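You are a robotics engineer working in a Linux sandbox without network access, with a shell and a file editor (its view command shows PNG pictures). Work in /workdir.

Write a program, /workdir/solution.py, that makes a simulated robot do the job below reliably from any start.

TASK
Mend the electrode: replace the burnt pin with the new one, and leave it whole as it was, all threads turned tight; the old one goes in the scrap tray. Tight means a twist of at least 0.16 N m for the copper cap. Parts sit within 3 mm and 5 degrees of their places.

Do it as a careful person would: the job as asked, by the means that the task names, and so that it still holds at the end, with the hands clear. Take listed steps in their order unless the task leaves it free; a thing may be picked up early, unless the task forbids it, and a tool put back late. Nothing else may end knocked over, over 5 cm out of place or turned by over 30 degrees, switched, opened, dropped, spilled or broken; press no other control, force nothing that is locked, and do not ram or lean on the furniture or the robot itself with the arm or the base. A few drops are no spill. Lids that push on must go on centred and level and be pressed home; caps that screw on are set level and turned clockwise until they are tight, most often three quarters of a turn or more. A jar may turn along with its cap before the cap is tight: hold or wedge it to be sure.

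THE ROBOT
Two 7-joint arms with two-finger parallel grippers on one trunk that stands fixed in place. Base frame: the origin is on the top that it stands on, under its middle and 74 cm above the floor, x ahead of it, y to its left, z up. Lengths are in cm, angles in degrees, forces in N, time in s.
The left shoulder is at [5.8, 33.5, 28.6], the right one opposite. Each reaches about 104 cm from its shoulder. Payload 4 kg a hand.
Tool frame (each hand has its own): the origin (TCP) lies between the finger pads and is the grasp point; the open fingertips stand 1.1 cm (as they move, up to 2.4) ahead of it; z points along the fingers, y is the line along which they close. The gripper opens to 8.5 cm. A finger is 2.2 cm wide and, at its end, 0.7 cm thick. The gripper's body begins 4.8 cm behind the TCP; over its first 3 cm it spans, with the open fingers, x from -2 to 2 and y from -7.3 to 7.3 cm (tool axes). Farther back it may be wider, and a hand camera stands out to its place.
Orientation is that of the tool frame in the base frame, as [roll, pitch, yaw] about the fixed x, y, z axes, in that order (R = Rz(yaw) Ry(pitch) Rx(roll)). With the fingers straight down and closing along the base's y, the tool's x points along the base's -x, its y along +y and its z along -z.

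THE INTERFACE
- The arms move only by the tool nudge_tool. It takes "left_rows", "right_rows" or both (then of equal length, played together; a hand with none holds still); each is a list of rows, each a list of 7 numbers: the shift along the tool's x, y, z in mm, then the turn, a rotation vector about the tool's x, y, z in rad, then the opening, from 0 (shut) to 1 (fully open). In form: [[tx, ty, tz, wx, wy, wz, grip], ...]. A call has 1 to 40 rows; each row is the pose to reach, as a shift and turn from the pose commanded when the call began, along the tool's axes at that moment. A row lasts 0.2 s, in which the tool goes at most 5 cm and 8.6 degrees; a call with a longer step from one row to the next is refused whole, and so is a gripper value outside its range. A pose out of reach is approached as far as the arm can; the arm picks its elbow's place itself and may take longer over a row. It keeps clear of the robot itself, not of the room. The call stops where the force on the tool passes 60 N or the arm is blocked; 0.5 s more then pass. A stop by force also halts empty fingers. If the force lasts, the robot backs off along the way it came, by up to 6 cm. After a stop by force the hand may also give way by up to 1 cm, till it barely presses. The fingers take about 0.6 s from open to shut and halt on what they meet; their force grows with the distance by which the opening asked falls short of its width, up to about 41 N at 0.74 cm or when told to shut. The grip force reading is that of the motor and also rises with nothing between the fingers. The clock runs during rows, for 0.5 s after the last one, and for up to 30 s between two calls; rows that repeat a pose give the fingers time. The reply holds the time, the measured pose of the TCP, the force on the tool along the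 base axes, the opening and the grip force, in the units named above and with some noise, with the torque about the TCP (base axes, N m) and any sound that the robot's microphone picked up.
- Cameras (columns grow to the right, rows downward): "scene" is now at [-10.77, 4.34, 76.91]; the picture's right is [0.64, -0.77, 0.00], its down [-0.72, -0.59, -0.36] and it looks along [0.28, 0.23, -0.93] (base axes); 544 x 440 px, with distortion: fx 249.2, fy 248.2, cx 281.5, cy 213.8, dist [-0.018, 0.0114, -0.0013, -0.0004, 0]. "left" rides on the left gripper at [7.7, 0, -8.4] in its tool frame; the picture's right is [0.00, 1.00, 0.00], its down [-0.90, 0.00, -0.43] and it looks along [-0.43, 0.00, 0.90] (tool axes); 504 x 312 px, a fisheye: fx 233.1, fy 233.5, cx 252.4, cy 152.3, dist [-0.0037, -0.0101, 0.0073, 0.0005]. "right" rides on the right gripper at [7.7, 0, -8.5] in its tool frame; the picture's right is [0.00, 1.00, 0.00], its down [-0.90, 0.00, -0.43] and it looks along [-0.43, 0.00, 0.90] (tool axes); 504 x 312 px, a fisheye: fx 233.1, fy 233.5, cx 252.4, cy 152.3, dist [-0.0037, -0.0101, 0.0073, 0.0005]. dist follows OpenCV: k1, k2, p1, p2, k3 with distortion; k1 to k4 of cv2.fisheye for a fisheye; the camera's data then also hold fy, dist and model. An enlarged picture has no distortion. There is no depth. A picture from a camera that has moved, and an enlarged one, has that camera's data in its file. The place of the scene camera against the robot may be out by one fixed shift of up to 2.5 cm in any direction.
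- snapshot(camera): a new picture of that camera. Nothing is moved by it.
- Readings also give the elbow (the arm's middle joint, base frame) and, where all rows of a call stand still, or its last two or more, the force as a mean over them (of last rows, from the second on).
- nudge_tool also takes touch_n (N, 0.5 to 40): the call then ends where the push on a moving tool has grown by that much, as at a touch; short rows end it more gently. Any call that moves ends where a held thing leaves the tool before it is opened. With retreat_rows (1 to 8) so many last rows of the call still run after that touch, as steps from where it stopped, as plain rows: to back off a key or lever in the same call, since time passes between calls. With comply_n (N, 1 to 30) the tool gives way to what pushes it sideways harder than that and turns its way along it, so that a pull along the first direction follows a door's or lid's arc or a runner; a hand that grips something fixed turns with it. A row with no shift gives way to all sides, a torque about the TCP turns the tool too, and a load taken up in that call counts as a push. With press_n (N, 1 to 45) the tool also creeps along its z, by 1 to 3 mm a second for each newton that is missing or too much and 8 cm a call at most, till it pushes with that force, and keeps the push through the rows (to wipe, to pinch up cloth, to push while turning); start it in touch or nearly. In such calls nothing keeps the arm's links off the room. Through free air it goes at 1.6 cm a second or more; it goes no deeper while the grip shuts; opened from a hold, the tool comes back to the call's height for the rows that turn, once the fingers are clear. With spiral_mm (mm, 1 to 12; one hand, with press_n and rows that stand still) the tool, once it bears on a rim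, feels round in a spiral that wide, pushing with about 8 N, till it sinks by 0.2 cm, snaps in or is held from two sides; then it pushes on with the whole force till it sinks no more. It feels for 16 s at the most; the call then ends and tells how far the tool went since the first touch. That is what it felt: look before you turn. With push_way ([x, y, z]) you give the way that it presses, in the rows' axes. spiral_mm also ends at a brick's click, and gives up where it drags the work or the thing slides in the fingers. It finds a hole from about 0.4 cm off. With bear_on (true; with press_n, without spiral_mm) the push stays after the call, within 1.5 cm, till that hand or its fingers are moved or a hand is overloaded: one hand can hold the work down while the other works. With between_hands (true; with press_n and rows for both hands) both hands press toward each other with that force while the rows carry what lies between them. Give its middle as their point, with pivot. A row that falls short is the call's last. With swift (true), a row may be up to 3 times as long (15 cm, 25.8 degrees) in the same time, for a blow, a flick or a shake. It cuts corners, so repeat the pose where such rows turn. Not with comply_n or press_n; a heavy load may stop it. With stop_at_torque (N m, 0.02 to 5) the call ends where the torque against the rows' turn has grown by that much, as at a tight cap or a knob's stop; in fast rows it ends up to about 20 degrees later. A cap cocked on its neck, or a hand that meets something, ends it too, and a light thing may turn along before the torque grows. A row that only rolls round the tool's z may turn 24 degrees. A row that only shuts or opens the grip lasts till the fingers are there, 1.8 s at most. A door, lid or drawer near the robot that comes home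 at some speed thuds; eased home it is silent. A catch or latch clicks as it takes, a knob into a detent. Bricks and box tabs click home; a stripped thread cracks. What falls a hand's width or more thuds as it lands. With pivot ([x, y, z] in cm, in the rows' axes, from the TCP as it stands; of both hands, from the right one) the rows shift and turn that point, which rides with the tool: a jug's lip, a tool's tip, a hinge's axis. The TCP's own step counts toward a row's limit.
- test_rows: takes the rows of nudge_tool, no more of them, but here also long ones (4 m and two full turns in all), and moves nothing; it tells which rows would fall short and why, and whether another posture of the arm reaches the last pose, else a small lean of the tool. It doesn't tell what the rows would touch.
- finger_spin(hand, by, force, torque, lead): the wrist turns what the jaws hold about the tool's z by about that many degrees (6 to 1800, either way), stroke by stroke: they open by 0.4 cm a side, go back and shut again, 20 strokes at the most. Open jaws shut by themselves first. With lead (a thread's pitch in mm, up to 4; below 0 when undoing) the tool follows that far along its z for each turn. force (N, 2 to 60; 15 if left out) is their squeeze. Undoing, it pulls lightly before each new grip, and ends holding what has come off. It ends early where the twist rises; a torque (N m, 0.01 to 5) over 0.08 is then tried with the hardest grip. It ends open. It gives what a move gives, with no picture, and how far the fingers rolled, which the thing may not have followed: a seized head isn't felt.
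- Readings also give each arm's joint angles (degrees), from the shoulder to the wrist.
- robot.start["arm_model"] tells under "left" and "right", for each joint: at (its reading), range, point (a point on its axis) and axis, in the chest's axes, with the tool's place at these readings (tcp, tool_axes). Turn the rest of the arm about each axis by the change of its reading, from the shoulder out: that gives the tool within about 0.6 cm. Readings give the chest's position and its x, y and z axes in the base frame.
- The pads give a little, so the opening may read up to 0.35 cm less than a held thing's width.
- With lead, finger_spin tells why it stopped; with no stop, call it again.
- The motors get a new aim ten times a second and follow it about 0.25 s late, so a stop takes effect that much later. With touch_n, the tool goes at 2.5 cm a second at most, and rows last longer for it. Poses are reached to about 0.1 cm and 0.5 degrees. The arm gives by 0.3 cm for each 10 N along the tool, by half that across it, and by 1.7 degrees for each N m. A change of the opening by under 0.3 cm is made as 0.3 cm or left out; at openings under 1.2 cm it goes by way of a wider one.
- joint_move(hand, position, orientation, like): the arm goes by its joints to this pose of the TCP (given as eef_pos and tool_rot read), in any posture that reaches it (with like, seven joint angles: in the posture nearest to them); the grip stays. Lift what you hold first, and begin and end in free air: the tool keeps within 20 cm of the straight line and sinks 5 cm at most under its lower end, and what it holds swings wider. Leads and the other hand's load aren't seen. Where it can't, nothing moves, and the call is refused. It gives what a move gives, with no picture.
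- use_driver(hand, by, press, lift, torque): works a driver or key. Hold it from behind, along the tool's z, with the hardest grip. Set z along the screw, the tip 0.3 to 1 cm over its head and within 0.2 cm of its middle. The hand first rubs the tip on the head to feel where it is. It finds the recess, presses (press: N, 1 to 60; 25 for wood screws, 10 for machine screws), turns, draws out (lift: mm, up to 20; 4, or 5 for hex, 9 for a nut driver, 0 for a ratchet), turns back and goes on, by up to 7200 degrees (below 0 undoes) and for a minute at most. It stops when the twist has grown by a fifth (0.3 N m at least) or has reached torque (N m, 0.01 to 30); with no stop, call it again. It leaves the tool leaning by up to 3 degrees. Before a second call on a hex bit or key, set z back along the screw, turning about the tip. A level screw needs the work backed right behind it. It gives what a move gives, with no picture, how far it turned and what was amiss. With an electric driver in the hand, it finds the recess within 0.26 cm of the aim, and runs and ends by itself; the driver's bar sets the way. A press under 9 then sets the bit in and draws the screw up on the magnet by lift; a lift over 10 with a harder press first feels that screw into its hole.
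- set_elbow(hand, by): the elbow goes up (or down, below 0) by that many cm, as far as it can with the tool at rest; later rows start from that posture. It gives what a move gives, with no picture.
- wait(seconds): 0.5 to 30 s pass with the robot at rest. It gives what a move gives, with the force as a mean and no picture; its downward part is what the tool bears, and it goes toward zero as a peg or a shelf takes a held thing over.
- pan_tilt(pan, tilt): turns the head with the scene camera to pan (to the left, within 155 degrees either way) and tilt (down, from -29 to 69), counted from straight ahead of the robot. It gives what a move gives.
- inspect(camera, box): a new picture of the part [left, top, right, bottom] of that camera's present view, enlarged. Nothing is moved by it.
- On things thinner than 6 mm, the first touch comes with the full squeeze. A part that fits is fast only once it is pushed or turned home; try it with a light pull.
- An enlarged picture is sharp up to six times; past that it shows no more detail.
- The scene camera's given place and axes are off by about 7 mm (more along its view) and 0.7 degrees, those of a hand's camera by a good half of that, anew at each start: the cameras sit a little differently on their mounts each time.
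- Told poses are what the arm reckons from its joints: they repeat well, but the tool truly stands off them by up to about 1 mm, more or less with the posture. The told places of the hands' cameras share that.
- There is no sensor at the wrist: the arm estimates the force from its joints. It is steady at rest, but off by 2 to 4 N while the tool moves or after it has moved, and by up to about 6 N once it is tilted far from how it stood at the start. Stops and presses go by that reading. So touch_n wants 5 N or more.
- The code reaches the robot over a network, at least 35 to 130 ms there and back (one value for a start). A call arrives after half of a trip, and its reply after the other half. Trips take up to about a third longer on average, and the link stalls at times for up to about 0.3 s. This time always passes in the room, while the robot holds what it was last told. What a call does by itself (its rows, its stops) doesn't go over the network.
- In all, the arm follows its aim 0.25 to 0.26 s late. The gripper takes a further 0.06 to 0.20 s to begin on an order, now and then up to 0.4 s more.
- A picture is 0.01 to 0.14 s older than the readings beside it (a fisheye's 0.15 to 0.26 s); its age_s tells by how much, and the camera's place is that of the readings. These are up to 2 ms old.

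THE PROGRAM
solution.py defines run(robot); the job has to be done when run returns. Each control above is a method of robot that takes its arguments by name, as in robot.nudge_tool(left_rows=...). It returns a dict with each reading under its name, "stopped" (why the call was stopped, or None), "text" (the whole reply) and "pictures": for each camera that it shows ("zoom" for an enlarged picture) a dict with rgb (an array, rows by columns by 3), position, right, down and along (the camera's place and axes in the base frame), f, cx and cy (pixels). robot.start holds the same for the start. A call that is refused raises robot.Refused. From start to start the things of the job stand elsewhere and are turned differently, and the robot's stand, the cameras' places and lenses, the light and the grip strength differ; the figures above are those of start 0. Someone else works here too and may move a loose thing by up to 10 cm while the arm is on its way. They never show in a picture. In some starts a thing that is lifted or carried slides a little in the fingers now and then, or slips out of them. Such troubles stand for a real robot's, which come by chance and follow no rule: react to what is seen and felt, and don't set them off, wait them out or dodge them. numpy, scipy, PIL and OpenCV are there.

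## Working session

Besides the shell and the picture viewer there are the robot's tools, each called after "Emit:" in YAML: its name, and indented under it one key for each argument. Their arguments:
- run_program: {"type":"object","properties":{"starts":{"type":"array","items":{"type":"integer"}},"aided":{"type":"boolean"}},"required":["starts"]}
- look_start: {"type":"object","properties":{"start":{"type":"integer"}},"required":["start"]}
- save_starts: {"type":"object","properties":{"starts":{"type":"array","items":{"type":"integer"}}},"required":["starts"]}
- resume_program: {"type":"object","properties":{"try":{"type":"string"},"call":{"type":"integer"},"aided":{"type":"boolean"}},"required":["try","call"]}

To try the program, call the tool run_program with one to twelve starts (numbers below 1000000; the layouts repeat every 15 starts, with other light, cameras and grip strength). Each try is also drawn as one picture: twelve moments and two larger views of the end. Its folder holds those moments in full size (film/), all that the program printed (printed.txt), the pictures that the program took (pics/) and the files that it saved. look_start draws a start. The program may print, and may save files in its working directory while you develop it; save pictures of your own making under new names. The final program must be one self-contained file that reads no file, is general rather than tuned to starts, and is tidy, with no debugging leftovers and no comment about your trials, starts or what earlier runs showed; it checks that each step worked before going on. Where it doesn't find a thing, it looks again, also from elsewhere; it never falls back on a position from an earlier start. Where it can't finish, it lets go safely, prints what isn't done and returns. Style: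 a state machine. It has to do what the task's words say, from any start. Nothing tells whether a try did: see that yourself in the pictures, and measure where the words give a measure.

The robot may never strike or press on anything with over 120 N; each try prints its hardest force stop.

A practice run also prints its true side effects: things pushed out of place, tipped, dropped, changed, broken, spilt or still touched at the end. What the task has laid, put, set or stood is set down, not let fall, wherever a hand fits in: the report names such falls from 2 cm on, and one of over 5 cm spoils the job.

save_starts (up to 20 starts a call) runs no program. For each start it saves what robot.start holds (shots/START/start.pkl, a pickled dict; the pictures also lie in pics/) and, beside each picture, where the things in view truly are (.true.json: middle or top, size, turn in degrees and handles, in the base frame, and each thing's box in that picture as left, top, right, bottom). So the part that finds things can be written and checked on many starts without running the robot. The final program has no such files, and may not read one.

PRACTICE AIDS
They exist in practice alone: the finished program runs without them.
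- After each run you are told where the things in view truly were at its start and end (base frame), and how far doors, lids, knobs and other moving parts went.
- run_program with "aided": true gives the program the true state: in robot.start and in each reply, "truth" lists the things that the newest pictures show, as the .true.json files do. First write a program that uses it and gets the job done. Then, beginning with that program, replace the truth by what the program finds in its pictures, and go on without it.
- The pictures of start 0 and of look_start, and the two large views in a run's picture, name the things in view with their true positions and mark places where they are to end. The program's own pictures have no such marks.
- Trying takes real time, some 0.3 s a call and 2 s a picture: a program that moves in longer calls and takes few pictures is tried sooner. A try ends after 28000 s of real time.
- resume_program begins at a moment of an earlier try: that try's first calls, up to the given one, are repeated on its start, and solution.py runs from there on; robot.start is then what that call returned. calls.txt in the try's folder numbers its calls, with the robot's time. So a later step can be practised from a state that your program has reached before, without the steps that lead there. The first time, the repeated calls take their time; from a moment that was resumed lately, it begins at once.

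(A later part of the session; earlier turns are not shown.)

Emit:
run_program:
  starts: [12,3,15,16,17,18,19,20]
  aided: true

```text
start 12: the program ran to its end; ended at 392 s after 251 calls; force stops 0; side effects: none; picture: runs/025_start12/film.png
truly, at the start (base frame, cm): pin middle [23.1, 13.6, 2.8], turned 136.0 degrees; copper cap middle [14.5, 18.0, 8.5], turned 90.0 degrees; burnt pin middle [14.5, 18.0, 9.1], turned 90.0 degrees; scrap top [15.5, 2.0, 0.4], turned 90.0 degrees; scrap tray middle [15.5, 2.0, 1.4], turned 90.0 degrees
truly, at the end (base frame, cm): pin middle [14.5, 18.0, 9.1], turned 136.0 degrees; copper cap middle [14.5, 18.0, 8.5], turned 150.0 degrees; burnt pin middle [16.0, 0.9, 1.1], turned -151.0 degrees; scrap top [15.5, 2.0, 0.4], turned 90.0 degrees; scrap tray middle [15.5, 2.0, 1.4], turned 90.0 degrees; pin stand middle [16.5, 33.0, 0.8], turned 90.0 degrees; electrode leaflet middle [-12.5, 27.0, 13.3], turned 90.0 degrees
truly, parts that move: sample box lid flap turns from 90 (shut) to 0 (open) degrees: 0 at the start, 0 to 0 on the way, 0 at the end
Done: the new pin is in, the cap is tight and the burnt pin lies in the scrap tray.

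start 3: the program ran to its end; ended at 381 s after 247 calls; force stops 0; side effects: none; picture: runs/025_start3/film.png
truly, at the start (base frame, cm): pin middle [23.6, 20.3, 2.8], turned 145.0 degrees; copper cap middle [14.5, 8.0, 8.5], turned 90.0 degrees; burnt pin middle [14.5, 8.0, 9.1], turned 90.0 degrees; scrap top [15.5, -8.0, 0.4], turned 90.0 degrees; scrap tray middle [15.5, -8.0, 1.4], turned 90.0 degrees; pin stand middle [16.5, 23.0, 0.8], turned 90.0 degrees
truly, at the end (base frame, cm): pin middle [14.5, 8.0, 9.1], turned 145.0 degrees; copper cap middle [14.5, 8.0, 8.5], turned 30.0 degrees; burnt pin middle [16.2, -8.5, 1.1], turned 51.0 degrees; scrap top [15.5, -8.0, 0.4], turned 90.0 degrees; scrap tray middle [15.5, -8.0, 1.4], turned 90.0 degrees; pin stand middle [16.5, 23.0, 0.8], turned 90.0 degrees; electrode leaflet middle [-18.9, 8.5, 13.3], turned 97.0 degrees
Done: the new pin is in, the cap is tight and the burnt pin lies in the scrap tray.

start 15: the program ran to its end; ended at 449 s after 280 calls; force stops 0; side effects: none; picture: runs/025_start15/film.png
truly, at the start (base frame, cm): pin middle [14.7, 25.6, 2.8], turned -63.0 degrees; copper cap middle [19.5, 23.0, 8.5], turned 90.0 degrees; burnt pin middle [19.5, 23.0, 9.1], turned 90.0 degrees; scrap top [20.5, 7.0, 0.4], turned 90.0 degrees; scrap tray middle [20.5, 7.0, 1.4], turned 90.0 degrees; pin stand middle [21.5, 38.0, 0.8], turned 90.0 degrees
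truly, at the end (base frame, cm): pin middle [19.5, 23.0, 9.1], turned -64.0 degrees; copper cap middle [19.5, 23.0, 8.5], turned -91.0 degrees; burnt pin middle [20.4, 6.7, 1.1], turned 10.0 degrees; scrap top [20.5, 7.0, 0.4], turned 90.0 degrees; scrap tray middle [20.5, 7.0, 1.4], turned 90.0 degrees; pin stand middle [21.5, 38.0, 0.8], turned 90.0 degrees; electrode leaflet middle [-10.2, 28.2, 13.3], turned 89.0 degrees
truly, parts that move: sample box lid flap turns from 90 (shut) to 0 (open) degrees: 0 at the start, 0 to 0 on the way, 0 at the end
Done: the new pin is in, the cap is tight and the burnt pin lies in the scrap tray.

start 16: the program ran to its end; ended at 356 s after 248 calls; force stops 0; side effects: none; picture: runs/025_start16/film.png
truly, at the start (base frame, cm): pin middle [18.5, 1.3, 2.8], turned -58.0 degrees; copper cap middle [14.5, 8.0, 8.5], turned 90.0 degrees; burnt pin middle [14.5, 8.0, 9.1], turned 90.0 degrees; scrap top [15.5, -8.0, 0.4], turned 90.0 degrees; pin stand middle [16.5, 23.0, 0.8], turned 90.0 degrees; scrap tray middle [15.5, -8.0, 1.4], turned 90.0 degrees
truly, at the end (base frame, cm): pin middle [14.5, 8.0, 9.1], turned -64.0 degrees; copper cap middle [14.5, 8.0, 8.5], turned 30.0 degrees; burnt pin middle [16.9, -8.6, 1.1], turned 51.0 degrees; scrap top [15.5, -8.0, 0.4], turned 90.0 degrees; scrap tray middle [15.5, -8.0, 1.4], turned 90.0 degrees; pin stand middle [16.5, 23.0, 0.8], turned 90.0 degrees; electrode leaflet middle [-21.8, 4.2, 13.3], turned 99.0 degrees
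Done: the new pin is in, the cap is tight and the burnt pin lies in the scrap tray.

start 17: the program ran to its end; ended at 652 s after 359 calls; force stops 0; side effects: none; picture: runs/025_start17/film.png
truly, at the start (base frame, cm): pin middle [19.6, 3.3, 2.8], turned -126.0 degrees; copper cap middle [14.5, 8.0, 8.5], turned 90.0 degrees; burnt pin middle [14.5, 8.0, 9.1], turned 90.0 degrees; scrap top [15.5, -8.0, 0.4], turned 90.0 degrees; pin stand middle [16.5, 23.0, 0.8], turned 90.0 degrees
truly, at the end (base frame, cm): pin middle [14.5, 8.0, 9.1], turned 155.0 degrees; copper cap middle [20.6, 16.7, 1.5], turned 39.0 degrees; burnt pin middle [16.1, -8.2, 1.1], turned 70.0 degrees; scrap top [15.5, -8.0, 0.4], turned 90.0 degrees; pin stand middle [16.0, 23.8, 0.8], turned 89.0 degrees; scrap tray middle [15.5, -8.0, 1.4], turned 90.0 degrees; welded offcut middle [19.5, -56.0, 1.1], turned 96.0 degrees; sample box right lid wing middle [19.8, -70.9, 0.2], turned to 0.0 degrees (shut 90.0, open 0.0); red puck middle [11.5, -56.0, 1.0], turned 90.0 degrees; sample box right back ear middle [20.7, -78.5, 0.2], turned to 0.0 degrees (shut 90.0, open 0.0); sample box lid flap middle [10.5, -64.3, 0.2], turned to 0.0 degrees (shut 90.0, open 0.0); sample box lid middle [10.5, -71.1, 0.2], turned to -0.0 degrees (shut 90.0, open 0.0); sample box back wall middle [10.5, -78.4, 0.2], turned to -0.0 degrees (shut 90.0, open 0.0); sample box right side middle [20.8, -86.2, 0.2], turned to 0.0 degrees (shut 90.0, open 0.0); electrode leaflet middle [-22.1, 11.3, 13.3], turned 84.0 degrees
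truly, parts that move: sample box right lid wing turns from 90 (shut) to 0 (open) degrees: 0 at the start, 0 to 0 on the way, 0 at the end; sample box right back ear turns from 90 (shut) to 0 (open) degrees: 0 at the start, 0 to 0 on the way, 0 at the end; sample box lid flap turns from 90 (shut) to 0 (open) degrees: 0 at the start, 0 to 0 on the way, 0 at the end; sample box lid turns from 90 (shut) to 0 (open) degrees: -0 at the start, -0 to -0 on the way, -0 at the end; sample box back wall turns from 90 (shut) to 0 (open) degrees: -0 at the start, -0 to -0 on the way, -0 at the end; sample box right side turns from 90 (shut) to 0 (open) degrees: 0 at the start, 0 to 0 on the way, 0 at the end
put_cap: the copper cap slipped out of the fingers
take_cap: neither hand can get at the copper cap
take_cap: neither hand can get at the copper cap
take_cap: neither hand can get at the copper cap
take_cap: neither hand can get at the copper cap
take_cap: neither hand can get at the copper cap
take_cap: neither hand can get at the copper cap
take_cap: neither hand can get at the copper cap
take_cap: neither hand can get at the copper cap
take_cap: neither hand can get at the copper cap
take_cap: neither hand can get at the copper cap
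take_cap: neither hand can get at the copper cap
take_cap: neither hand can get at the copper cap
Not finished: the cap is not screwed on tight.

start 18: the program ran to its end; ended at 386 s after 251 calls; force stops 0; side effects: none; picture: runs/025_start18/film.png
truly, at the start (base frame, cm): pin middle [23.6, 20.3, 2.8], turned 145.0 degrees; copper cap middle [14.5, 8.0, 8.5], turned 90.0 degrees; burnt pin middle [14.5, 8.0, 9.1], turned 90.0 degrees; scrap top [15.5, -8.0, 0.4], turned 90.0 degrees
truly, at the end (base frame, cm): pin middle [14.5, 8.0, 9.1], turned 145.0 degrees; copper cap middle [14.5, 8.0, 8.5], turned 30.0 degrees; burnt pin middle [16.4, -8.5, 1.1], turned 51.0 degrees; scrap top [15.5, -8.0, 0.4], turned 90.0 degrees; scrap tray middle [15.5, -8.0, 1.4], turned 90.0 degrees; pin stand middle [16.5, 23.0, 0.8], turned 90.0 degrees; electrode leaflet middle [-18.9, 8.5, 13.3], turned 97.0 degrees
Done: the new pin is in, the cap is tight and the burnt pin lies in the scrap tray.

start 19: the program ran to its end; ended at 387 s after 246 calls; force stops 0; side effects: none; picture: runs/025_start19/film.png
truly, at the start (base frame, cm): pin middle [22.0, 20.7, 2.8], turned -50.0 degrees; copper cap middle [14.5, 18.0, 8.5], turned 90.0 degrees; burnt pin middle [14.5, 18.0, 9.1], turned 90.0 degrees; scrap top [15.5, 2.0, 0.4], turned 90.0 degrees; scrap tray middle [15.5, 2.0, 1.4], turned 90.0 degrees
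truly, at the end (base frame, cm): pin middle [14.5, 18.0, 9.1], turned -50.0 degrees; copper cap middle [14.5, 18.0, 8.5], turned 29.0 degrees; burnt pin middle [16.3, 1.0, 1.1], turned -150.0 degrees; scrap top [15.5, 2.0, 0.4], turned 90.0 degrees; scrap tray middle [15.5, 2.0, 1.4], turned 90.0 degrees; pin stand middle [16.5, 33.0, 0.8], turned 90.0 degrees; electrode leaflet middle [-15.8, 26.8, 13.3], turned 85.0 degrees
truly, parts that move: sample box lid flap turns from 90 (shut) to 0 (open) degrees: 0 at the start, 0 to 0 on the way, 0 at the end
Done: the new pin is in, the cap is tight and the burnt pin lies in the scrap tray.

start 20: the program ran to its end; ended at 370 s after 241 calls; force stops 0; side effects: none; picture: runs/025_start20/film.png
truly, at the start (base frame, cm): pin middle [14.4, 17.8, 2.8], turned -66.0 degrees; copper cap middle [19.5, 23.0, 8.5], turned 90.0 degrees; burnt pin middle [19.5, 23.0, 9.1], turned 90.0 degrees; scrap top [20.5, 7.0, 0.4], turned 90.0 degrees; scrap tray middle [20.5, 7.0, 1.4], turned 90.0 degrees; pin stand middle [21.5, 38.0, 0.8], turned 90.0 degrees
truly, at the end (base frame, cm): pin middle [19.5, 23.0, 9.1], turned -26.0 degrees; copper cap middle [19.5, 23.0, 8.5], turned 30.0 degrees; burnt pin middle [20.8, 6.3, 1.1], turned 11.0 degrees; scrap top [20.5, 7.0, 0.4], turned 90.0 degrees; scrap tray middle [20.5, 7.0, 1.4], turned 90.0 degrees; pin stand middle [21.5, 38.0, 0.8], turned 90.0 degrees
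truly, parts that move: sample box lid flap turns from 90 (shut) to 0 (open) degrees: 0 at the start, 0 to 0 on the way, 0 at the end
Done: the new pin is in, the cap is tight and the burnt pin lies in the scrap tray.
```

```bash
cd /workdir; ls runs | tail -20; cat dev/lg.sh; dev/lg.sh 025_start17 200 | tail -80
```

```text
020_start4
021_start4
022_start4
023_start4
024_start10
024_start11
024_start12
024_start14
024_start3
024_start5
024_start7
024_start9
025_start12
025_start15
025_start16
025_start17
025_start18
025_start19
025_start20
025_start3
#!/bin/bash
# brief log: states, fits, prints, stops
grep -E "^(STATE|FIT|PRINT|REFUSED|Trace|[A-Za-z]*Error)|>>|colour|File " /workdir/runs/$1/log.txt | cut -c1-${2:-170}
FIT 12 recheck PIN q0.88 [19.58 3.32 0.00] tilt 0.0 yaw 0  ERR [-0.02 0.02 0.00] tilt 0 pin 0.2s
FIT 13 recheck PIN q0.77 [19.54 3.33 0.00] tilt 0.0 yaw 0  ERR [-0.06 0.03 0.00] tilt 0 pin 0.2s
FIT 0 in_fingers PIN q1.00 slid 0.00 grasp [0.06 -0.00 5.31] slant 0.2 ERR [-0.08 0.02 -0.01] tilt 0 pin
STATE insert
FIT 0 in_fingers PIN q1.00 slid 0.00 grasp [0.06 0.00 5.31] slant 0.2 ERR [-0.02 0.07 0.14] tilt 0 pin
  142 t207 nudge r[14.47 7.95 11.74] az100.1 ln0.6 F[0 0 1] Tz0.11 w0.92 gf37 touch_n >> stopped in row 13 (right hand): the force on the tool changed by as much as was asked
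STATE take_new
FIT 14 see_on_electrode PIN q0.93 [14.50 7.92 6.35] tilt 0.0 yaw 0  ERR [0.00 -0.08 0.05] tilt 0 pin 0.2s
   colour new pin True light 0.74
STATE take_cap
FIT 15 recheck CAP q0.92 [22.49 11.89 0.00] tilt 0.0 yaw 160  ERR [-0.01 -0.11 -0.05] tilt 0 copper cap 0.3s
FIT 16 recheck CAP q0.93 [22.47 11.96 0.00] tilt 0.0 yaw 160  ERR [-0.03 -0.04 -0.05] tilt 0 copper cap 0.3s
FIT 17 recheck CAP q0.90 [22.44 12.01 0.00] tilt 0.0 yaw 160  ERR [-0.06 0.01 -0.05] tilt 0 copper cap 0.3s
FIT 18 in_fingers CAP q0.85 [22.48 12.01 3.59] tilt 0.2 yaw 160 grasp [-0.00 0.00 2.88] slant 0.1 ERR [-0.02 0.00 0.04] tilt 0 copper cap 0.2s
STATE put_cap
  165 t233 nudge r[22.45 12.01 16.80] az160.2 ln0.1 F[1 0 0] Tz-0.23 w0.00 gf30 >> heard: thud | stopped in row 7 (right hand): the held thing left the tool
PRINT put_cap: the copper cap slipped out of the fingers
STATE recover
STATE take_cap
FIT 19 identify CAP q0.32 [19.96 16.47 0.00] tilt 0.0 yaw 39  ERR [-0.64 -0.23 0.25] tilt 90 copper cap 0.6s
FIT 20 identify CAP q0.96 [19.45 17.99 1.50] tilt 90.0 yaw 39  ERR [-0.04 -0.07 0.00] tilt 90 copper cap 2.5s
FIT 21 calibrate OPEN_PADS q0.98 [-0.18 0.06 0.19] tilt 0.1 yaw 0  0.7s
FIT 22 recheck CAP q0.86 [19.47 18.02 1.50] tilt 90.1 yaw 39  ERR [-0.02 -0.03 -0.01] tilt 90 copper cap 0.3s
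PRINT take_cap: neither hand can get at the copper cap
STATE recover
STATE take_cap
FIT 23 recheck CAP q0.90 [19.42 17.91 1.52] tilt 90.0 yaw 39  ERR [-0.07 -0.14 0.02] tilt 90 copper cap 0.3s
FIT 24 recheck CAP q0.87 [19.46 18.00 1.55] tilt 90.1 yaw 39  ERR [-0.03 -0.05 0.05] tilt 90 copper cap 0.3s
PRINT take_cap: neither hand can get at the copper cap
STATE recover
STATE take_cap
FIT 25 recheck CAP q0.90 [19.41 17.90 1.55] tilt 90.1 yaw 39  ERR [-0.08 -0.16 0.05] tilt 90 copper cap 0.3s
FIT 26 recheck CAP q0.88 [19.48 18.02 1.53] tilt 90.2 yaw 39  ERR [-0.01 -0.04 0.02] tilt 90 copper cap 0.3s
PRINT take_cap: neither hand can get at the copper cap
STATE recover
STATE take_cap
FIT 27 recheck CAP q0.89 [19.39 17.89 1.52] tilt 90.1 yaw 39  ERR [-0.10 -0.16 0.02] tilt 90 copper cap 0.3s
FIT 28 recheck CAP q0.87 [19.47 18.02 1.52] tilt 90.1 yaw 39  ERR [-0.02 -0.04 0.01] tilt 90 copper cap 0.3s
PRINT take_cap: neither hand can get at the copper cap
STATE recover
STATE take_cap
FIT 29 recheck CAP q0.89 [19.39 17.90 1.51] tilt 90.1 yaw 39  ERR [-0.10 -0.16 0.01] tilt 90 copper cap 0.3s
FIT 30 recheck CAP q0.88 [19.49 18.02 1.52] tilt 90.1 yaw 39  ERR [0.00 -0.04 0.01] tilt 90 copper cap 0.3s
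PRINT take_cap: neither hand can get at the copper cap
STATE recover
STATE take_cap
FIT 31 recheck CAP q0.90 [19.41 17.92 1.52] tilt 90.1 yaw 39  ERR [-0.08 -0.14 0.01] tilt 90 copper cap 0.2s
FIT 32 recheck CAP q0.87 [19.45 18.01 1.53] tilt 90.1 yaw 39  ERR [-0.05 -0.04 0.03] tilt 90 copper cap 0.3s
PRINT take_cap: neither hand can get at the copper cap
STATE recover
STATE take_cap
FIT 33 recheck CAP q0.89 [19.41 17.91 1.51] tilt 90.1 yaw 39  ERR [-0.08 -0.15 0.01] tilt 90 copper cap 0.3s
FIT 34 recheck CAP q0.87 [19.47 18.01 1.50] tilt 90.1 yaw 39  ERR [-0.02 -0.05 -0.01] tilt 90 copper cap 0.3s
PRINT take_cap: neither hand can get at the copper cap
STATE recover
STATE take_cap
FIT 35 recheck CAP q0.90 [19.39 17.90 1.50] tilt 90.1 yaw 39  ERR [-0.10 -0.16 -0.00] tilt 90 copper cap 0.3s
FIT 36 recheck CAP q0.89 [19.47 18.01 1.52] tilt 90.1 yaw 39  ERR [-0.02 -0.05 0.02] tilt 90 copper cap 0.3s
PRINT take_cap: neither hand can get at the copper cap
STATE recover
STATE take_cap
FIT 37 recheck CAP q0.88 [19.39 17.91 1.54] tilt 90.1 yaw 39  ERR [-0.10 -0.15 0.04] tilt 90 copper cap 0.3s
FIT 38 recheck CAP q0.87 [19.49 18.00 1.52] tilt 90.2 yaw 39  ERR [-0.00 -0.05 0.01] tilt 90 copper cap 0.4s
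PRINT take_cap: neither hand can get at the copper cap
STATE recover
STATE take_cap
FIT 39 recheck CAP q0.90 [19.41 17.91 1.52] tilt 90.1 yaw 39  ERR [-0.08 -0.15 0.01] tilt 90 copper cap 0.3s
FIT 40 recheck CAP q0.86 [19.50 18.02 1.53] tilt 90.1 yaw 39  ERR [0.01 -0.04 0.03] tilt 90 copper cap 0.3s
PRINT take_cap: neither hand can get at the copper cap
STATE recover
STATE take_cap
FIT 41 recheck CAP q0.91 [19.39 17.89 1.52] tilt 90.1 yaw 39  ERR [-0.10 -0.17 0.01] tilt 90 copper cap 0.4s
FIT 42 recheck CAP q0.87 [19.49 18.02 1.53] tilt 90.1 yaw 39  ERR [-0.01 -0.04 0.02] tilt 90 copper cap 0.3s
PRINT take_cap: neither hand can get at the copper cap
STATE recover
STATE take_cap
FIT 43 recheck CAP q0.89 [19.41 17.92 1.52] tilt 90.1 yaw 39  ERR [-0.09 -0.13 0.01] tilt 90 copper cap 0.3s
FIT 44 recheck CAP q0.86 [19.48 18.03 1.51] tilt 90.1 yaw 39  ERR [-0.02 -0.03 0.01] tilt 90 copper cap 0.3s
PRINT take_cap: neither hand can get at the copper cap
PRINT Not finished: the cap is not screwed on tight.
```

```bash
cd /workdir/dev; cat src/a_geometry.py src/b_vision.py
```

```text
"""Mends the welding electrode: cap off, burnt pin to the scrap tray, new pin in, cap on tight.

Lengths are in cm, angles in degrees.  The parts are found in the hand cameras' pictures: a colour
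template gives the rough place, and the part's known outline, fitted to the edges of an enlarged
picture, gives the exact one.  Each camera is first calibrated on the fingers of its own hand.
"""
from collections import Counter, namedtuple
from functools import partial

import cv2
import numpy as np
from scipy.spatial.transform import Rotation

UP = np.array([0.0, 0.0, 1.0])


# ------------------------------------------------------------------------------------- geometry

def wrap(angle):
    return (angle + 180.0) % 360.0 - 180.0


def unit(vectors):
    return vectors / np.maximum(np.linalg.norm(vectors, axis=-1, keepdims=True), 1e-9)


def bearing(vector):
    return np.degrees(np.arctan2(vector[1], vector[0]))


def heading(angle):
    return np.array([np.cos(np.radians(angle)), np.sin(np.radians(angle)), 0.0])


def turn(vector):
    """The matrix of a rotation vector in degrees."""
    return Rotation.from_rotvec(np.radians(vector)).as_matrix()


def turn_of(matrix):
    return Rotation.from_matrix(matrix).as_rotvec(degrees=True)


def lattice(*axes):
    return np.stack(np.meshgrid(*axes, indexing="ij"), -1).reshape(-1, len(axes)).astype(float)


def span(half, step):
    count = int(round(half / step))
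    return np.arange(-count, count + 1) * step


def circle(radius, height, count):
    angle = np.linspace(0.0, 2 * np.pi, count, endpoint=False)
    return np.stack([radius * np.cos(angle), radius * np.sin(angle), np.full(count, height)], 1)


def segment(start, end, count):
    """Points along a line, short of its ends, and the line's direction at each."""
    start, end = np.asarray(start, float), np.asarray(end, float)
    share = np.linspace(0.1, 0.9, count)[:, None]
    return start + share * (end - start), np.tile(unit(end - start), (count, 1))


class Pose:
    """A place p and axes R.  Calling it carries points from its frame into its parent's."""

    def __init__(self, p=(0.0, 0.0, 0.0), R=None):
        self.p = np.array(p, float)
        self.R = np.eye(3) if R is None else np.array(R, float)

    def __call__(self, points):
        return np.asarray(points, float) @ self.R.T + self.p

    def __matmul__(self, other):
        return Pose(self(other.p), self.R @ other.R)

    def inverse(self):
        return Pose(-self.R.T @ self.p, self.R.T)

    def shifted(self, shift):
        return Pose(self.p + shift, self.R)

    def at_height(self, z):
        return Pose([self.p[0], self.p[1], z], self.R)

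    def rolled(self, angle):
        return Pose(self.p, self.R @ turn(UP * angle))

    @property
    def axis(self):
        return self.R[:, 2]

    @property
    def tilt(self):
        return np.degrees(np.arccos(np.clip(self.R[2, 2], -1.0, 1.0)))


def tool_axes(azimuth, lean=0.0):
    """Fingers down, the camera's side toward the azimuth, the tips leaning that way by lean."""
    return turn(UP * azimuth) @ turn([0.0, -lean, 0.0]) @ np.diag([1.0, -1.0, -1.0])


def azimuth_of(pose):
    return bearing(pose.R[:, 1]) + 90.0


def lean_of(pose):
    return np.degrees(np.arctan2(pose.R[2, 0], -pose.R[2, 2]))


# --------------------------------------------------------------------------------------- shapes

class Turned:
    """A turned part about its z axis, with an optional hexagon at its foot and a hole in its top.

    profile: (z, radius, crisp) from the foot up; crisp marks the rings that show as an edge.
    """

    def __init__(self, profile, hexagon=None, hole=None):
        self.profile, self.hexagon, self.hole = profile, hexagon, hole
        self.z, self.radius = np.array(profile, float).T[:2]
        self.length = self.z[-1]
        self.cloud = np.vstack([circle(r, z, 24) for z, r, _ in profile])
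        if hexagon:
            self.corners = circle(hexagon[0] / np.cos(np.pi / 6), 0.0, 6)
            self.cloud = np.vstack([self.cloud, self.corners, self.corners + UP * hexagon[1]])

    def holds(self, points, margin=0.02):
        z, across = points[..., 2], points[..., :2]
        radius = np.interp(z, self.z, self.radius, left=0.0, right=0.0)
        inside = np.linalg.norm(across, axis=-1) < radius - margin
        if self.hexagon:
            half, height = self.hexagon
            flats = np.abs(across @ circle(1.0, 0.0, 12)[1:6:2, :2].T).max(-1)
            inside |= (flats < half - margin) & (z > 0.0) & (z < height)
        return inside

    def faces(self, band, points, eye):
        """Whether the band that begins at that ring faces the eye, at these points of it."""
        rise, flare = np.diff(self.z)[band], np.diff(self.radius)[band]
        return ((unit(points * [1, 1, 0]) * rise - UP * flare) * (eye - points)).sum(1) > 0

    def edges(self, eye):
        """Points of all creases and outlines for an eye at that place, with their directions."""
        pieces = []
        for index, (z, r, crisp) in enumerate(self.profile):
            points = circle(r, z, 48 if r > 0.9 else 32 if r > 0.3 else 8)
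            if not crisp:
                points = points[self.faces(index - 1, points, eye) != self.faces(index, points, eye)]
            pieces.append((points, unit(np.cross(UP, points))))
        for z in (self.length,) if self.hole else ():
            points = circle(self.hole, z, 32)
            pieces.append((points, unit(np.cross(UP, points))))
        for (z0, r0, _), (z1, r1, _) in zip(self.profile, self.profile[1:]):
            if z1 - z0 < 0.3 or (self.hexagon and z0 < self.hexagon[1]):
                continue
            cosine = (r0 - (eye[2] - z0) * (r0 - r1) / (z1 - z0)) / max(np.hypot(*eye[:2]), 1e-6)
            for side in (-1, 1) if abs(cosine) < 1 else ():
                out = heading(bearing(eye) + side * np.degrees(np.arccos(cosine)))
                pieces.append(segment(out * r0 + UP * z0, out * r1 + UP * z1, 2 + int(4 * (z1 - z0))))
        if self.hexagon:
            height = self.hexagon[1]
            for a, b in zip(self.corners, np.roll(self.corners, 1, 0)):
                pieces += [segment(a, b, 10), segment(a, a + UP * height, 8)]
                for end, other in ((a, b), (b, a)):
                    pieces.append(segment(end + UP * height, 0.7 * end + 0.3 * other + UP * height, 3))
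        return tuple(np.vstack(part) for part in zip(*pieces))


class Wires:
    """A shape that is known by some straight edges alone."""

    def __init__(self, lines):
        self.lines = tuple(np.vstack(part) for part in zip(*(segment(*line) for line in lines)))

    def holds(self, points):
        return np.zeros(points.shape[:-1], bool)

    def edges(self, eye):
        return self.lines


def fingertip(width):
    """How far the fingertips stand ahead of the TCP at that opening."""
    return 2.4 - 1.3 * (width / 8.5) ** 2


def hand_boxes(width):
    """Boxes (low corner, high corner) that hold the +y half of the hand, in the tool frame."""
    tip, gap = fingertip(width), width / 2
    return np.array([[[-1.1, gap, tip - 1.0], [1.1, gap + 0.75, tip]],
                     [[-1.1, gap, tip - 3.75], [1.1, gap + 1.6, tip - 1.0]],
                     [[-2.0, gap + 0.3, -5.0], [2.0, gap + 2.4, tip - 3.75]],
                     [[-2.0, 0.0, -9.0], [2.0, 6.2 + width / 8, -5.0]],
                     [[-5.5, 0.0, -17.0], [4.0, 4.0, -8.5]],
                     [[6.3, 0.0, -11.5], [10.0, 1.5, -7.8]],
                     [[4.0, 0.0, -17.0], [7.7, 5.0, -14.0]],
                     [[-4.5, 0.0, -30.0], [4.5, 4.5, -17.0]]])


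def box_points(box, step):
    return lattice(*(np.linspace(a, b, int(np.ceil((b - a) / step)) + 1) for a, b in box.T))


def hand_points(width):
    half = np.vstack([box_points(box, step) for box, step
                      in zip(hand_boxes(width), (0.5, 0.8, 1.2, 2.0, 2.5, 1.5, 2.5, 3.5))])
    return np.vstack([half, half * [1, -1, 1]])


CAP = Turned([(0.0, 1.45, 0), (2.4, 1.48, 0), (2.89, 1.48, 1), (3.5, 1.195, 1)],
             hexagon=(1.5, 2.4), hole=0.523)
PIN = Turned([(0.0, 0.55, 1), (0.15, 0.7, 1), (2.6, 0.7, 1), (2.7, 0.6, 0), (2.7, 0.478, 1),
              (4.7, 0.478, 0), (5.15, 0.373, 0), (5.6, 0.12, 1)])
BODY = Turned([(2.2, 1.69, 1), (6.7, 1.685, 1), (6.7, 1.04, 0), (7.97, 1.04, 1)], hole=0.81)
WHOLE = Turned([(2.2, 1.69, 1), (6.7, 1.685, 1), (6.7, 1.48, 0), (9.59, 1.48, 1), (10.2, 1.195, 1),
                (10.2, 0.5, 1), (11.0, 0.478, 0), (11.45, 0.373, 0), (11.9, 0.12, 1)])
OPEN_PADS = Wires([((x0, side * y0, z0), (x1, side * y1, z1), count) for side in (1, -1)
                   for (x0, y0, z0), (x1, y1, z1), count in (
                       ((1.1, 4.403, 0.7), (1.1, 4.403, -2.583), 20),
                       ((1.1, 4.905, 0.7), (1.1, 4.905, -2.583), 20),
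                       ((1.1, 4.4, -2.583), (1.1, 4.86, -2.583), 6),
                       ((0.706, 4.4, -2.583), (0.706, 4.75, -2.583), 6),
                       ((0.5, 4.25, 1.161), (-0.5, 4.25, 1.161), 6),
                       ((-1.094, 4.25, 0.5), (-1.094, 4.25, -2.583), 10),
                       ((0.95, 4.3, 1.04), (0.95, 4.85, 1.04), 6))])


# ------------------------------------------------------------------------------------- pictures

def sample(image, pixels):
    """The image at these pixels (..., 2), interpolated; zero outside it."""
    flat = pixels.reshape(-1, 2).astype(np.float32)
    grid = np.vstack([flat, np.zeros((-len(flat) % 1024, 2), np.float32)]).reshape(-1, 1024, 2)
    values = cv2.remap(image, grid, None, cv2.INTER_LINEAR).reshape(-1, *image.shape[2:])
    return values[:len(flat)].reshape(*pixels.shape[:-1], *image.shape[2:])


def grown(mask, pixels):
    return cv2.dilate(mask.astype(np.uint8), np.ones((2 * pixels + 1,) * 2, np.uint8)) > 0


class View:
    """A hand camera's picture, with the pose of the camera and of the hand that carries it."""

    def __init__(self, picture, tool, mount, width):
        self.picture, self.tool, self.width = picture, tool, width
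        self.camera = tool @ mount
        self.rgb = cv2.GaussianBlur(np.asarray(picture["rgb"], np.float32), (0, 0), 0.8)
        self.size = np.array(self.rgb.shape[1::-1])
        hue, strength, self.light = cv2.split(cv2.cvtColor(self.rgb / 255, cv2.COLOR_RGB2HSV))
        lit = self.light > 0.07
        self.red = lit & (strength > 0.42) & (np.abs(wrap(hue + 2)) < 11)
        self.green = lit & (strength > 0.15) & (hue > 85) & (hue < 178)
        fringe = grown(self.red, 2) & grown(self.green, 2)
        self.copper = lit & (strength > 0.3) & (hue > 10) & (hue < 41) & ~fringe

    def bend(self, angle):
        return np.polyval([*self.picture["dist"][::-1], 1.0], np.minimum(angle, 1.3) ** 2)

    def project(self, points):
        lens = self.picture
        local = self.camera.inverse()(points)
        if lens.get("model") == "fisheye":
            angle = np.arctan2(np.linalg.norm(local[..., :2], axis=-1), local[..., 2])
            plane = unit(local[..., :2]) * (angle * self.bend(angle))[..., None]
        else:
            plane = local[..., :2] / np.maximum(local[..., 2:], 0.1)
        return plane * [lens["f"], lens.get("fy", lens["f"])] + [lens["cx"], lens["cy"]]

    def ray(self, pixel):
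        """The direction in which a pixel of a fisheye picture looks."""
        lens = self.picture
        plane = (np.array(pixel) - [lens["cx"], lens["cy"]]) / [lens["f"], lens["fy"]]
        angle = bent = np.linalg.norm(plane)
        for _ in range(3):
            angle = bent / self.bend(angle)
        return self.camera.R @ np.append(unit(plane) * np.sin(angle), np.cos(angle))

    def along(self, ray, height):
        """Where a ray from the camera comes down to that height."""
        return self.camera.p + ray * (height - self.camera.p[2]) / min(ray[2], -0.1)

    def read(self, image, points):
        return sample(image.astype(np.float32), self.project(points))

    def shadow(self, clouds):
        """The pixels that these convex clouds of points cover."""
        mask = np.zeros(self.rgb.shape[:2], np.uint8)
        for cloud in clouds:
            cv2.fillConvexPoly(mask, cv2.convexHull(self.project(cloud).round().astype(np.int32)), 1)
        return grown(mask, 1)

    def hand_shadow(self):
        halves = [box_points(box, 1.5) for box in hand_boxes(self.width)[:4]]
        return self.shadow(self.tool(half * [1, side, 1]) for half in halves for side in (1, -1))

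    def blobs(self, mask, height):
        """The ray to each patch of the mask, and its area in cm2 if it lies at that height."""
        mask = cv2.morphologyEx(mask.astype(np.uint8), cv2.MORPH_OPEN, np.ones((2, 2), np.uint8))
        _, _, stats, centres = cv2.connectedComponentsWithStats(mask)
        rays = [self.ray(centre) for centre in centres[1:]]
        return [(ray, pixels * self.pixel_size(self.along(ray, height)) ** 2)
                for ray, pixels in zip(rays, stats[1:, cv2.CC_STAT_AREA]) if pixels >= 8]

    def frames(self, pixels, border=3):
        return ((pixels > border) & (pixels < self.size - border)).all(-1)

    def pixel_size(self, point):
        return np.linalg.norm(point - self.camera.p) / self.picture["f"]

    def behind_fingers(self, points):
        local = self.tool.inverse()(points)
        local[..., 1] = np.abs(local[..., 1])
        boxes = hand_boxes(self.width)[:3]
        return ((local[..., None, :] > boxes[:, 0] + [0.0, 0.03, 0.0])
                & (local[..., None, :] < boxes[:, 1])).all(-1).any(-1)

    def grain(self, blur):
        """The strength (up to 1) and doubled direction of the picture's edges."""
        dx, dy = (cv2.Sobel(self.rgb, cv2.CV_32F, *order) / 8 for order in ((1, 0), (0, 1)))
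        xx, yy, xy = (dx * dx).sum(2), (dy * dy).sum(2), (dx * dy).sum(2)
        field = np.dstack([xx - yy, 2 * xy]) / (xx + yy + 25.0)[..., None]
        return cv2.GaussianBlur(field, (0, 0), blur)


class Outline:
    """The edges of a shape that one view should show, for a supposed pose."""

    def __init__(self, view, shape, pose, hiding=()):
        self.view = view
        eye = pose.inverse()(view.camera.p)
        points, ways = shape.edges(eye)
        depths = np.r_[0.04:3.0:0.06, 3.0:10.0:0.2]
        rays = points[:, None] + unit(eye - points)[:, None] * depths[:, None]
        hidden = shape.holds(rays)
        if isinstance(shape, Turned):
            hidden |= view.behind_fingers(pose(rays))
        for other, place in hiding:
            hidden |= other.holds((place.inverse() @ pose)(rays))
        seen = ~hidden.any(1) & view.frames(view.project(pose(points)))
        self.points = points[seen]
        self.pixels = view.project(pose(self.points))
        self.ways = unit(view.project(pose(self.points + 0.01 * ways[seen])) - self.pixels)
        self.normals = self.ways[:, ::-1] * [1, -1]

    def agreement(self, grain, pose, shifts):
        """How well the picture's edges follow the outline, for each shift of the pose."""
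        x, y = self.normals.T
        found = sample(grain, self.view.project(pose(self.points) + shifts[:, None]))
        return (found * np.stack([x * x - y * y, 2 * x * y], 1)).sum((1, 2)) / max(len(x), 30)

    def match(self, reach):
        """For each point, the pixels from it to the best edge nearby and that edge's weight."""
        steps = np.arange(-reach - 2, reach + 3)
        across = self.pixels[:, None] + self.normals[:, None] * steps[:, None]
        colours = sum(sample(self.view.rgb, across + self.ways[:, None] * k) for k in (-2, 0, 2)) / 3
        slope = np.linalg.norm(colours[:, 2:] - colours[:, :-2], axis=2) / 2
        before, here, after = slope[:, :-2], slope[:, 1:-1], slope[:, 2:]
        weight = here ** 2 / (here ** 2 + 9.0) * ((here > before) & (here >= after))
        offset = steps[2:-2] + 0.5 * (after - before) / np.maximum(2 * here - before - after, 1e-6)
        best = np.argmax(weight * np.exp(-(steps[2:-2] / (reach + 1.0)) ** 2), axis=1)
        rows = np.arange(len(best))
        return np.clip(offset[rows, best], -reach, reach), weight[rows, best]


def nudged(pose, change, axes):
    return Pose(pose.p + axes @ change[:3], turn(axes @ change[3:]) @ pose.R)


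def refine(views, shape, start, spread, axes=np.eye(3), hiding=(), reaches=(6, 4, 3, 2, 2)):
    """Fits a pose to the views' edges and tells what share of the outline they bear out.

    spread: how far the pose may be off, in shift and turn along the given axes (0 holds it).
    """
    spread, change, share = np.array(spread, float), np.zeros(6), 0.0
    for reach in reaches:
        pose = nudged(start, change, axes)
        slopes, errors, weights = [], [], []
        for view in views:
            outline = Outline(view, shape, pose, hiding)
            if len(outline.points) < 10:
                continue
            moved = np.stack([view.project(nudged(start, change + step, axes)(outline.points))
                              for step in np.diag(spread * 1e-3)], 1)
            slopes.append(((moved - outline.pixels[:, None]) * outline.normals[:, None]).sum(2) * 1e3)
            error, weight = outline.match(reach)
            errors.append(error)
            weights.append(weight)
        if not slopes:
            return start, 0.0
        slope, error, weight = (np.concatenate(part) for part in (slopes, errors, weights))
        step, so_far = np.zeros(6), change / np.maximum(spread, 1e-9)
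        for _ in range(4):
            trust = weight / (1 + ((error - slope @ step) / (0.3 * reach)) ** 2) / 4
            step = np.linalg.solve(slope.T @ (slope * trust[:, None]) + np.eye(6),
                                   slope.T @ (trust * error) - so_far)
        change = change + step * spread
        share = float((weight * (np.abs(error - slope @ step) < 1.2)).sum() / max(len(error), 40))
    return nudged(start, change, axes), share


def fit(views, shape, starts, shifts, spread, axes=np.eye(3), hiding=(), blur=2.0, tries=4):
    """Tries each starting pose at each shift, refines the likeliest and returns the best."""
    grains = [view.grain(blur) for view in views]
    scores = np.array([sum(Outline(view, shape, start, hiding).agreement(grain, start, shifts)
                           for view, grain in zip(views, grains)) for start in starts])
    results = []
    for _ in range(tries):
        which, where = np.unravel_index(np.argmax(scores), scores.shape)
        results.append(refine(views, shape, starts[which].shifted(shifts[where]), spread, axes, hiding))
        scores[max(0, which - 1):which + 2, np.linalg.norm(shifts - shifts[where], axis=1) < 0.12] = -9
    return max(results, key=lambda result: result[1])
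```

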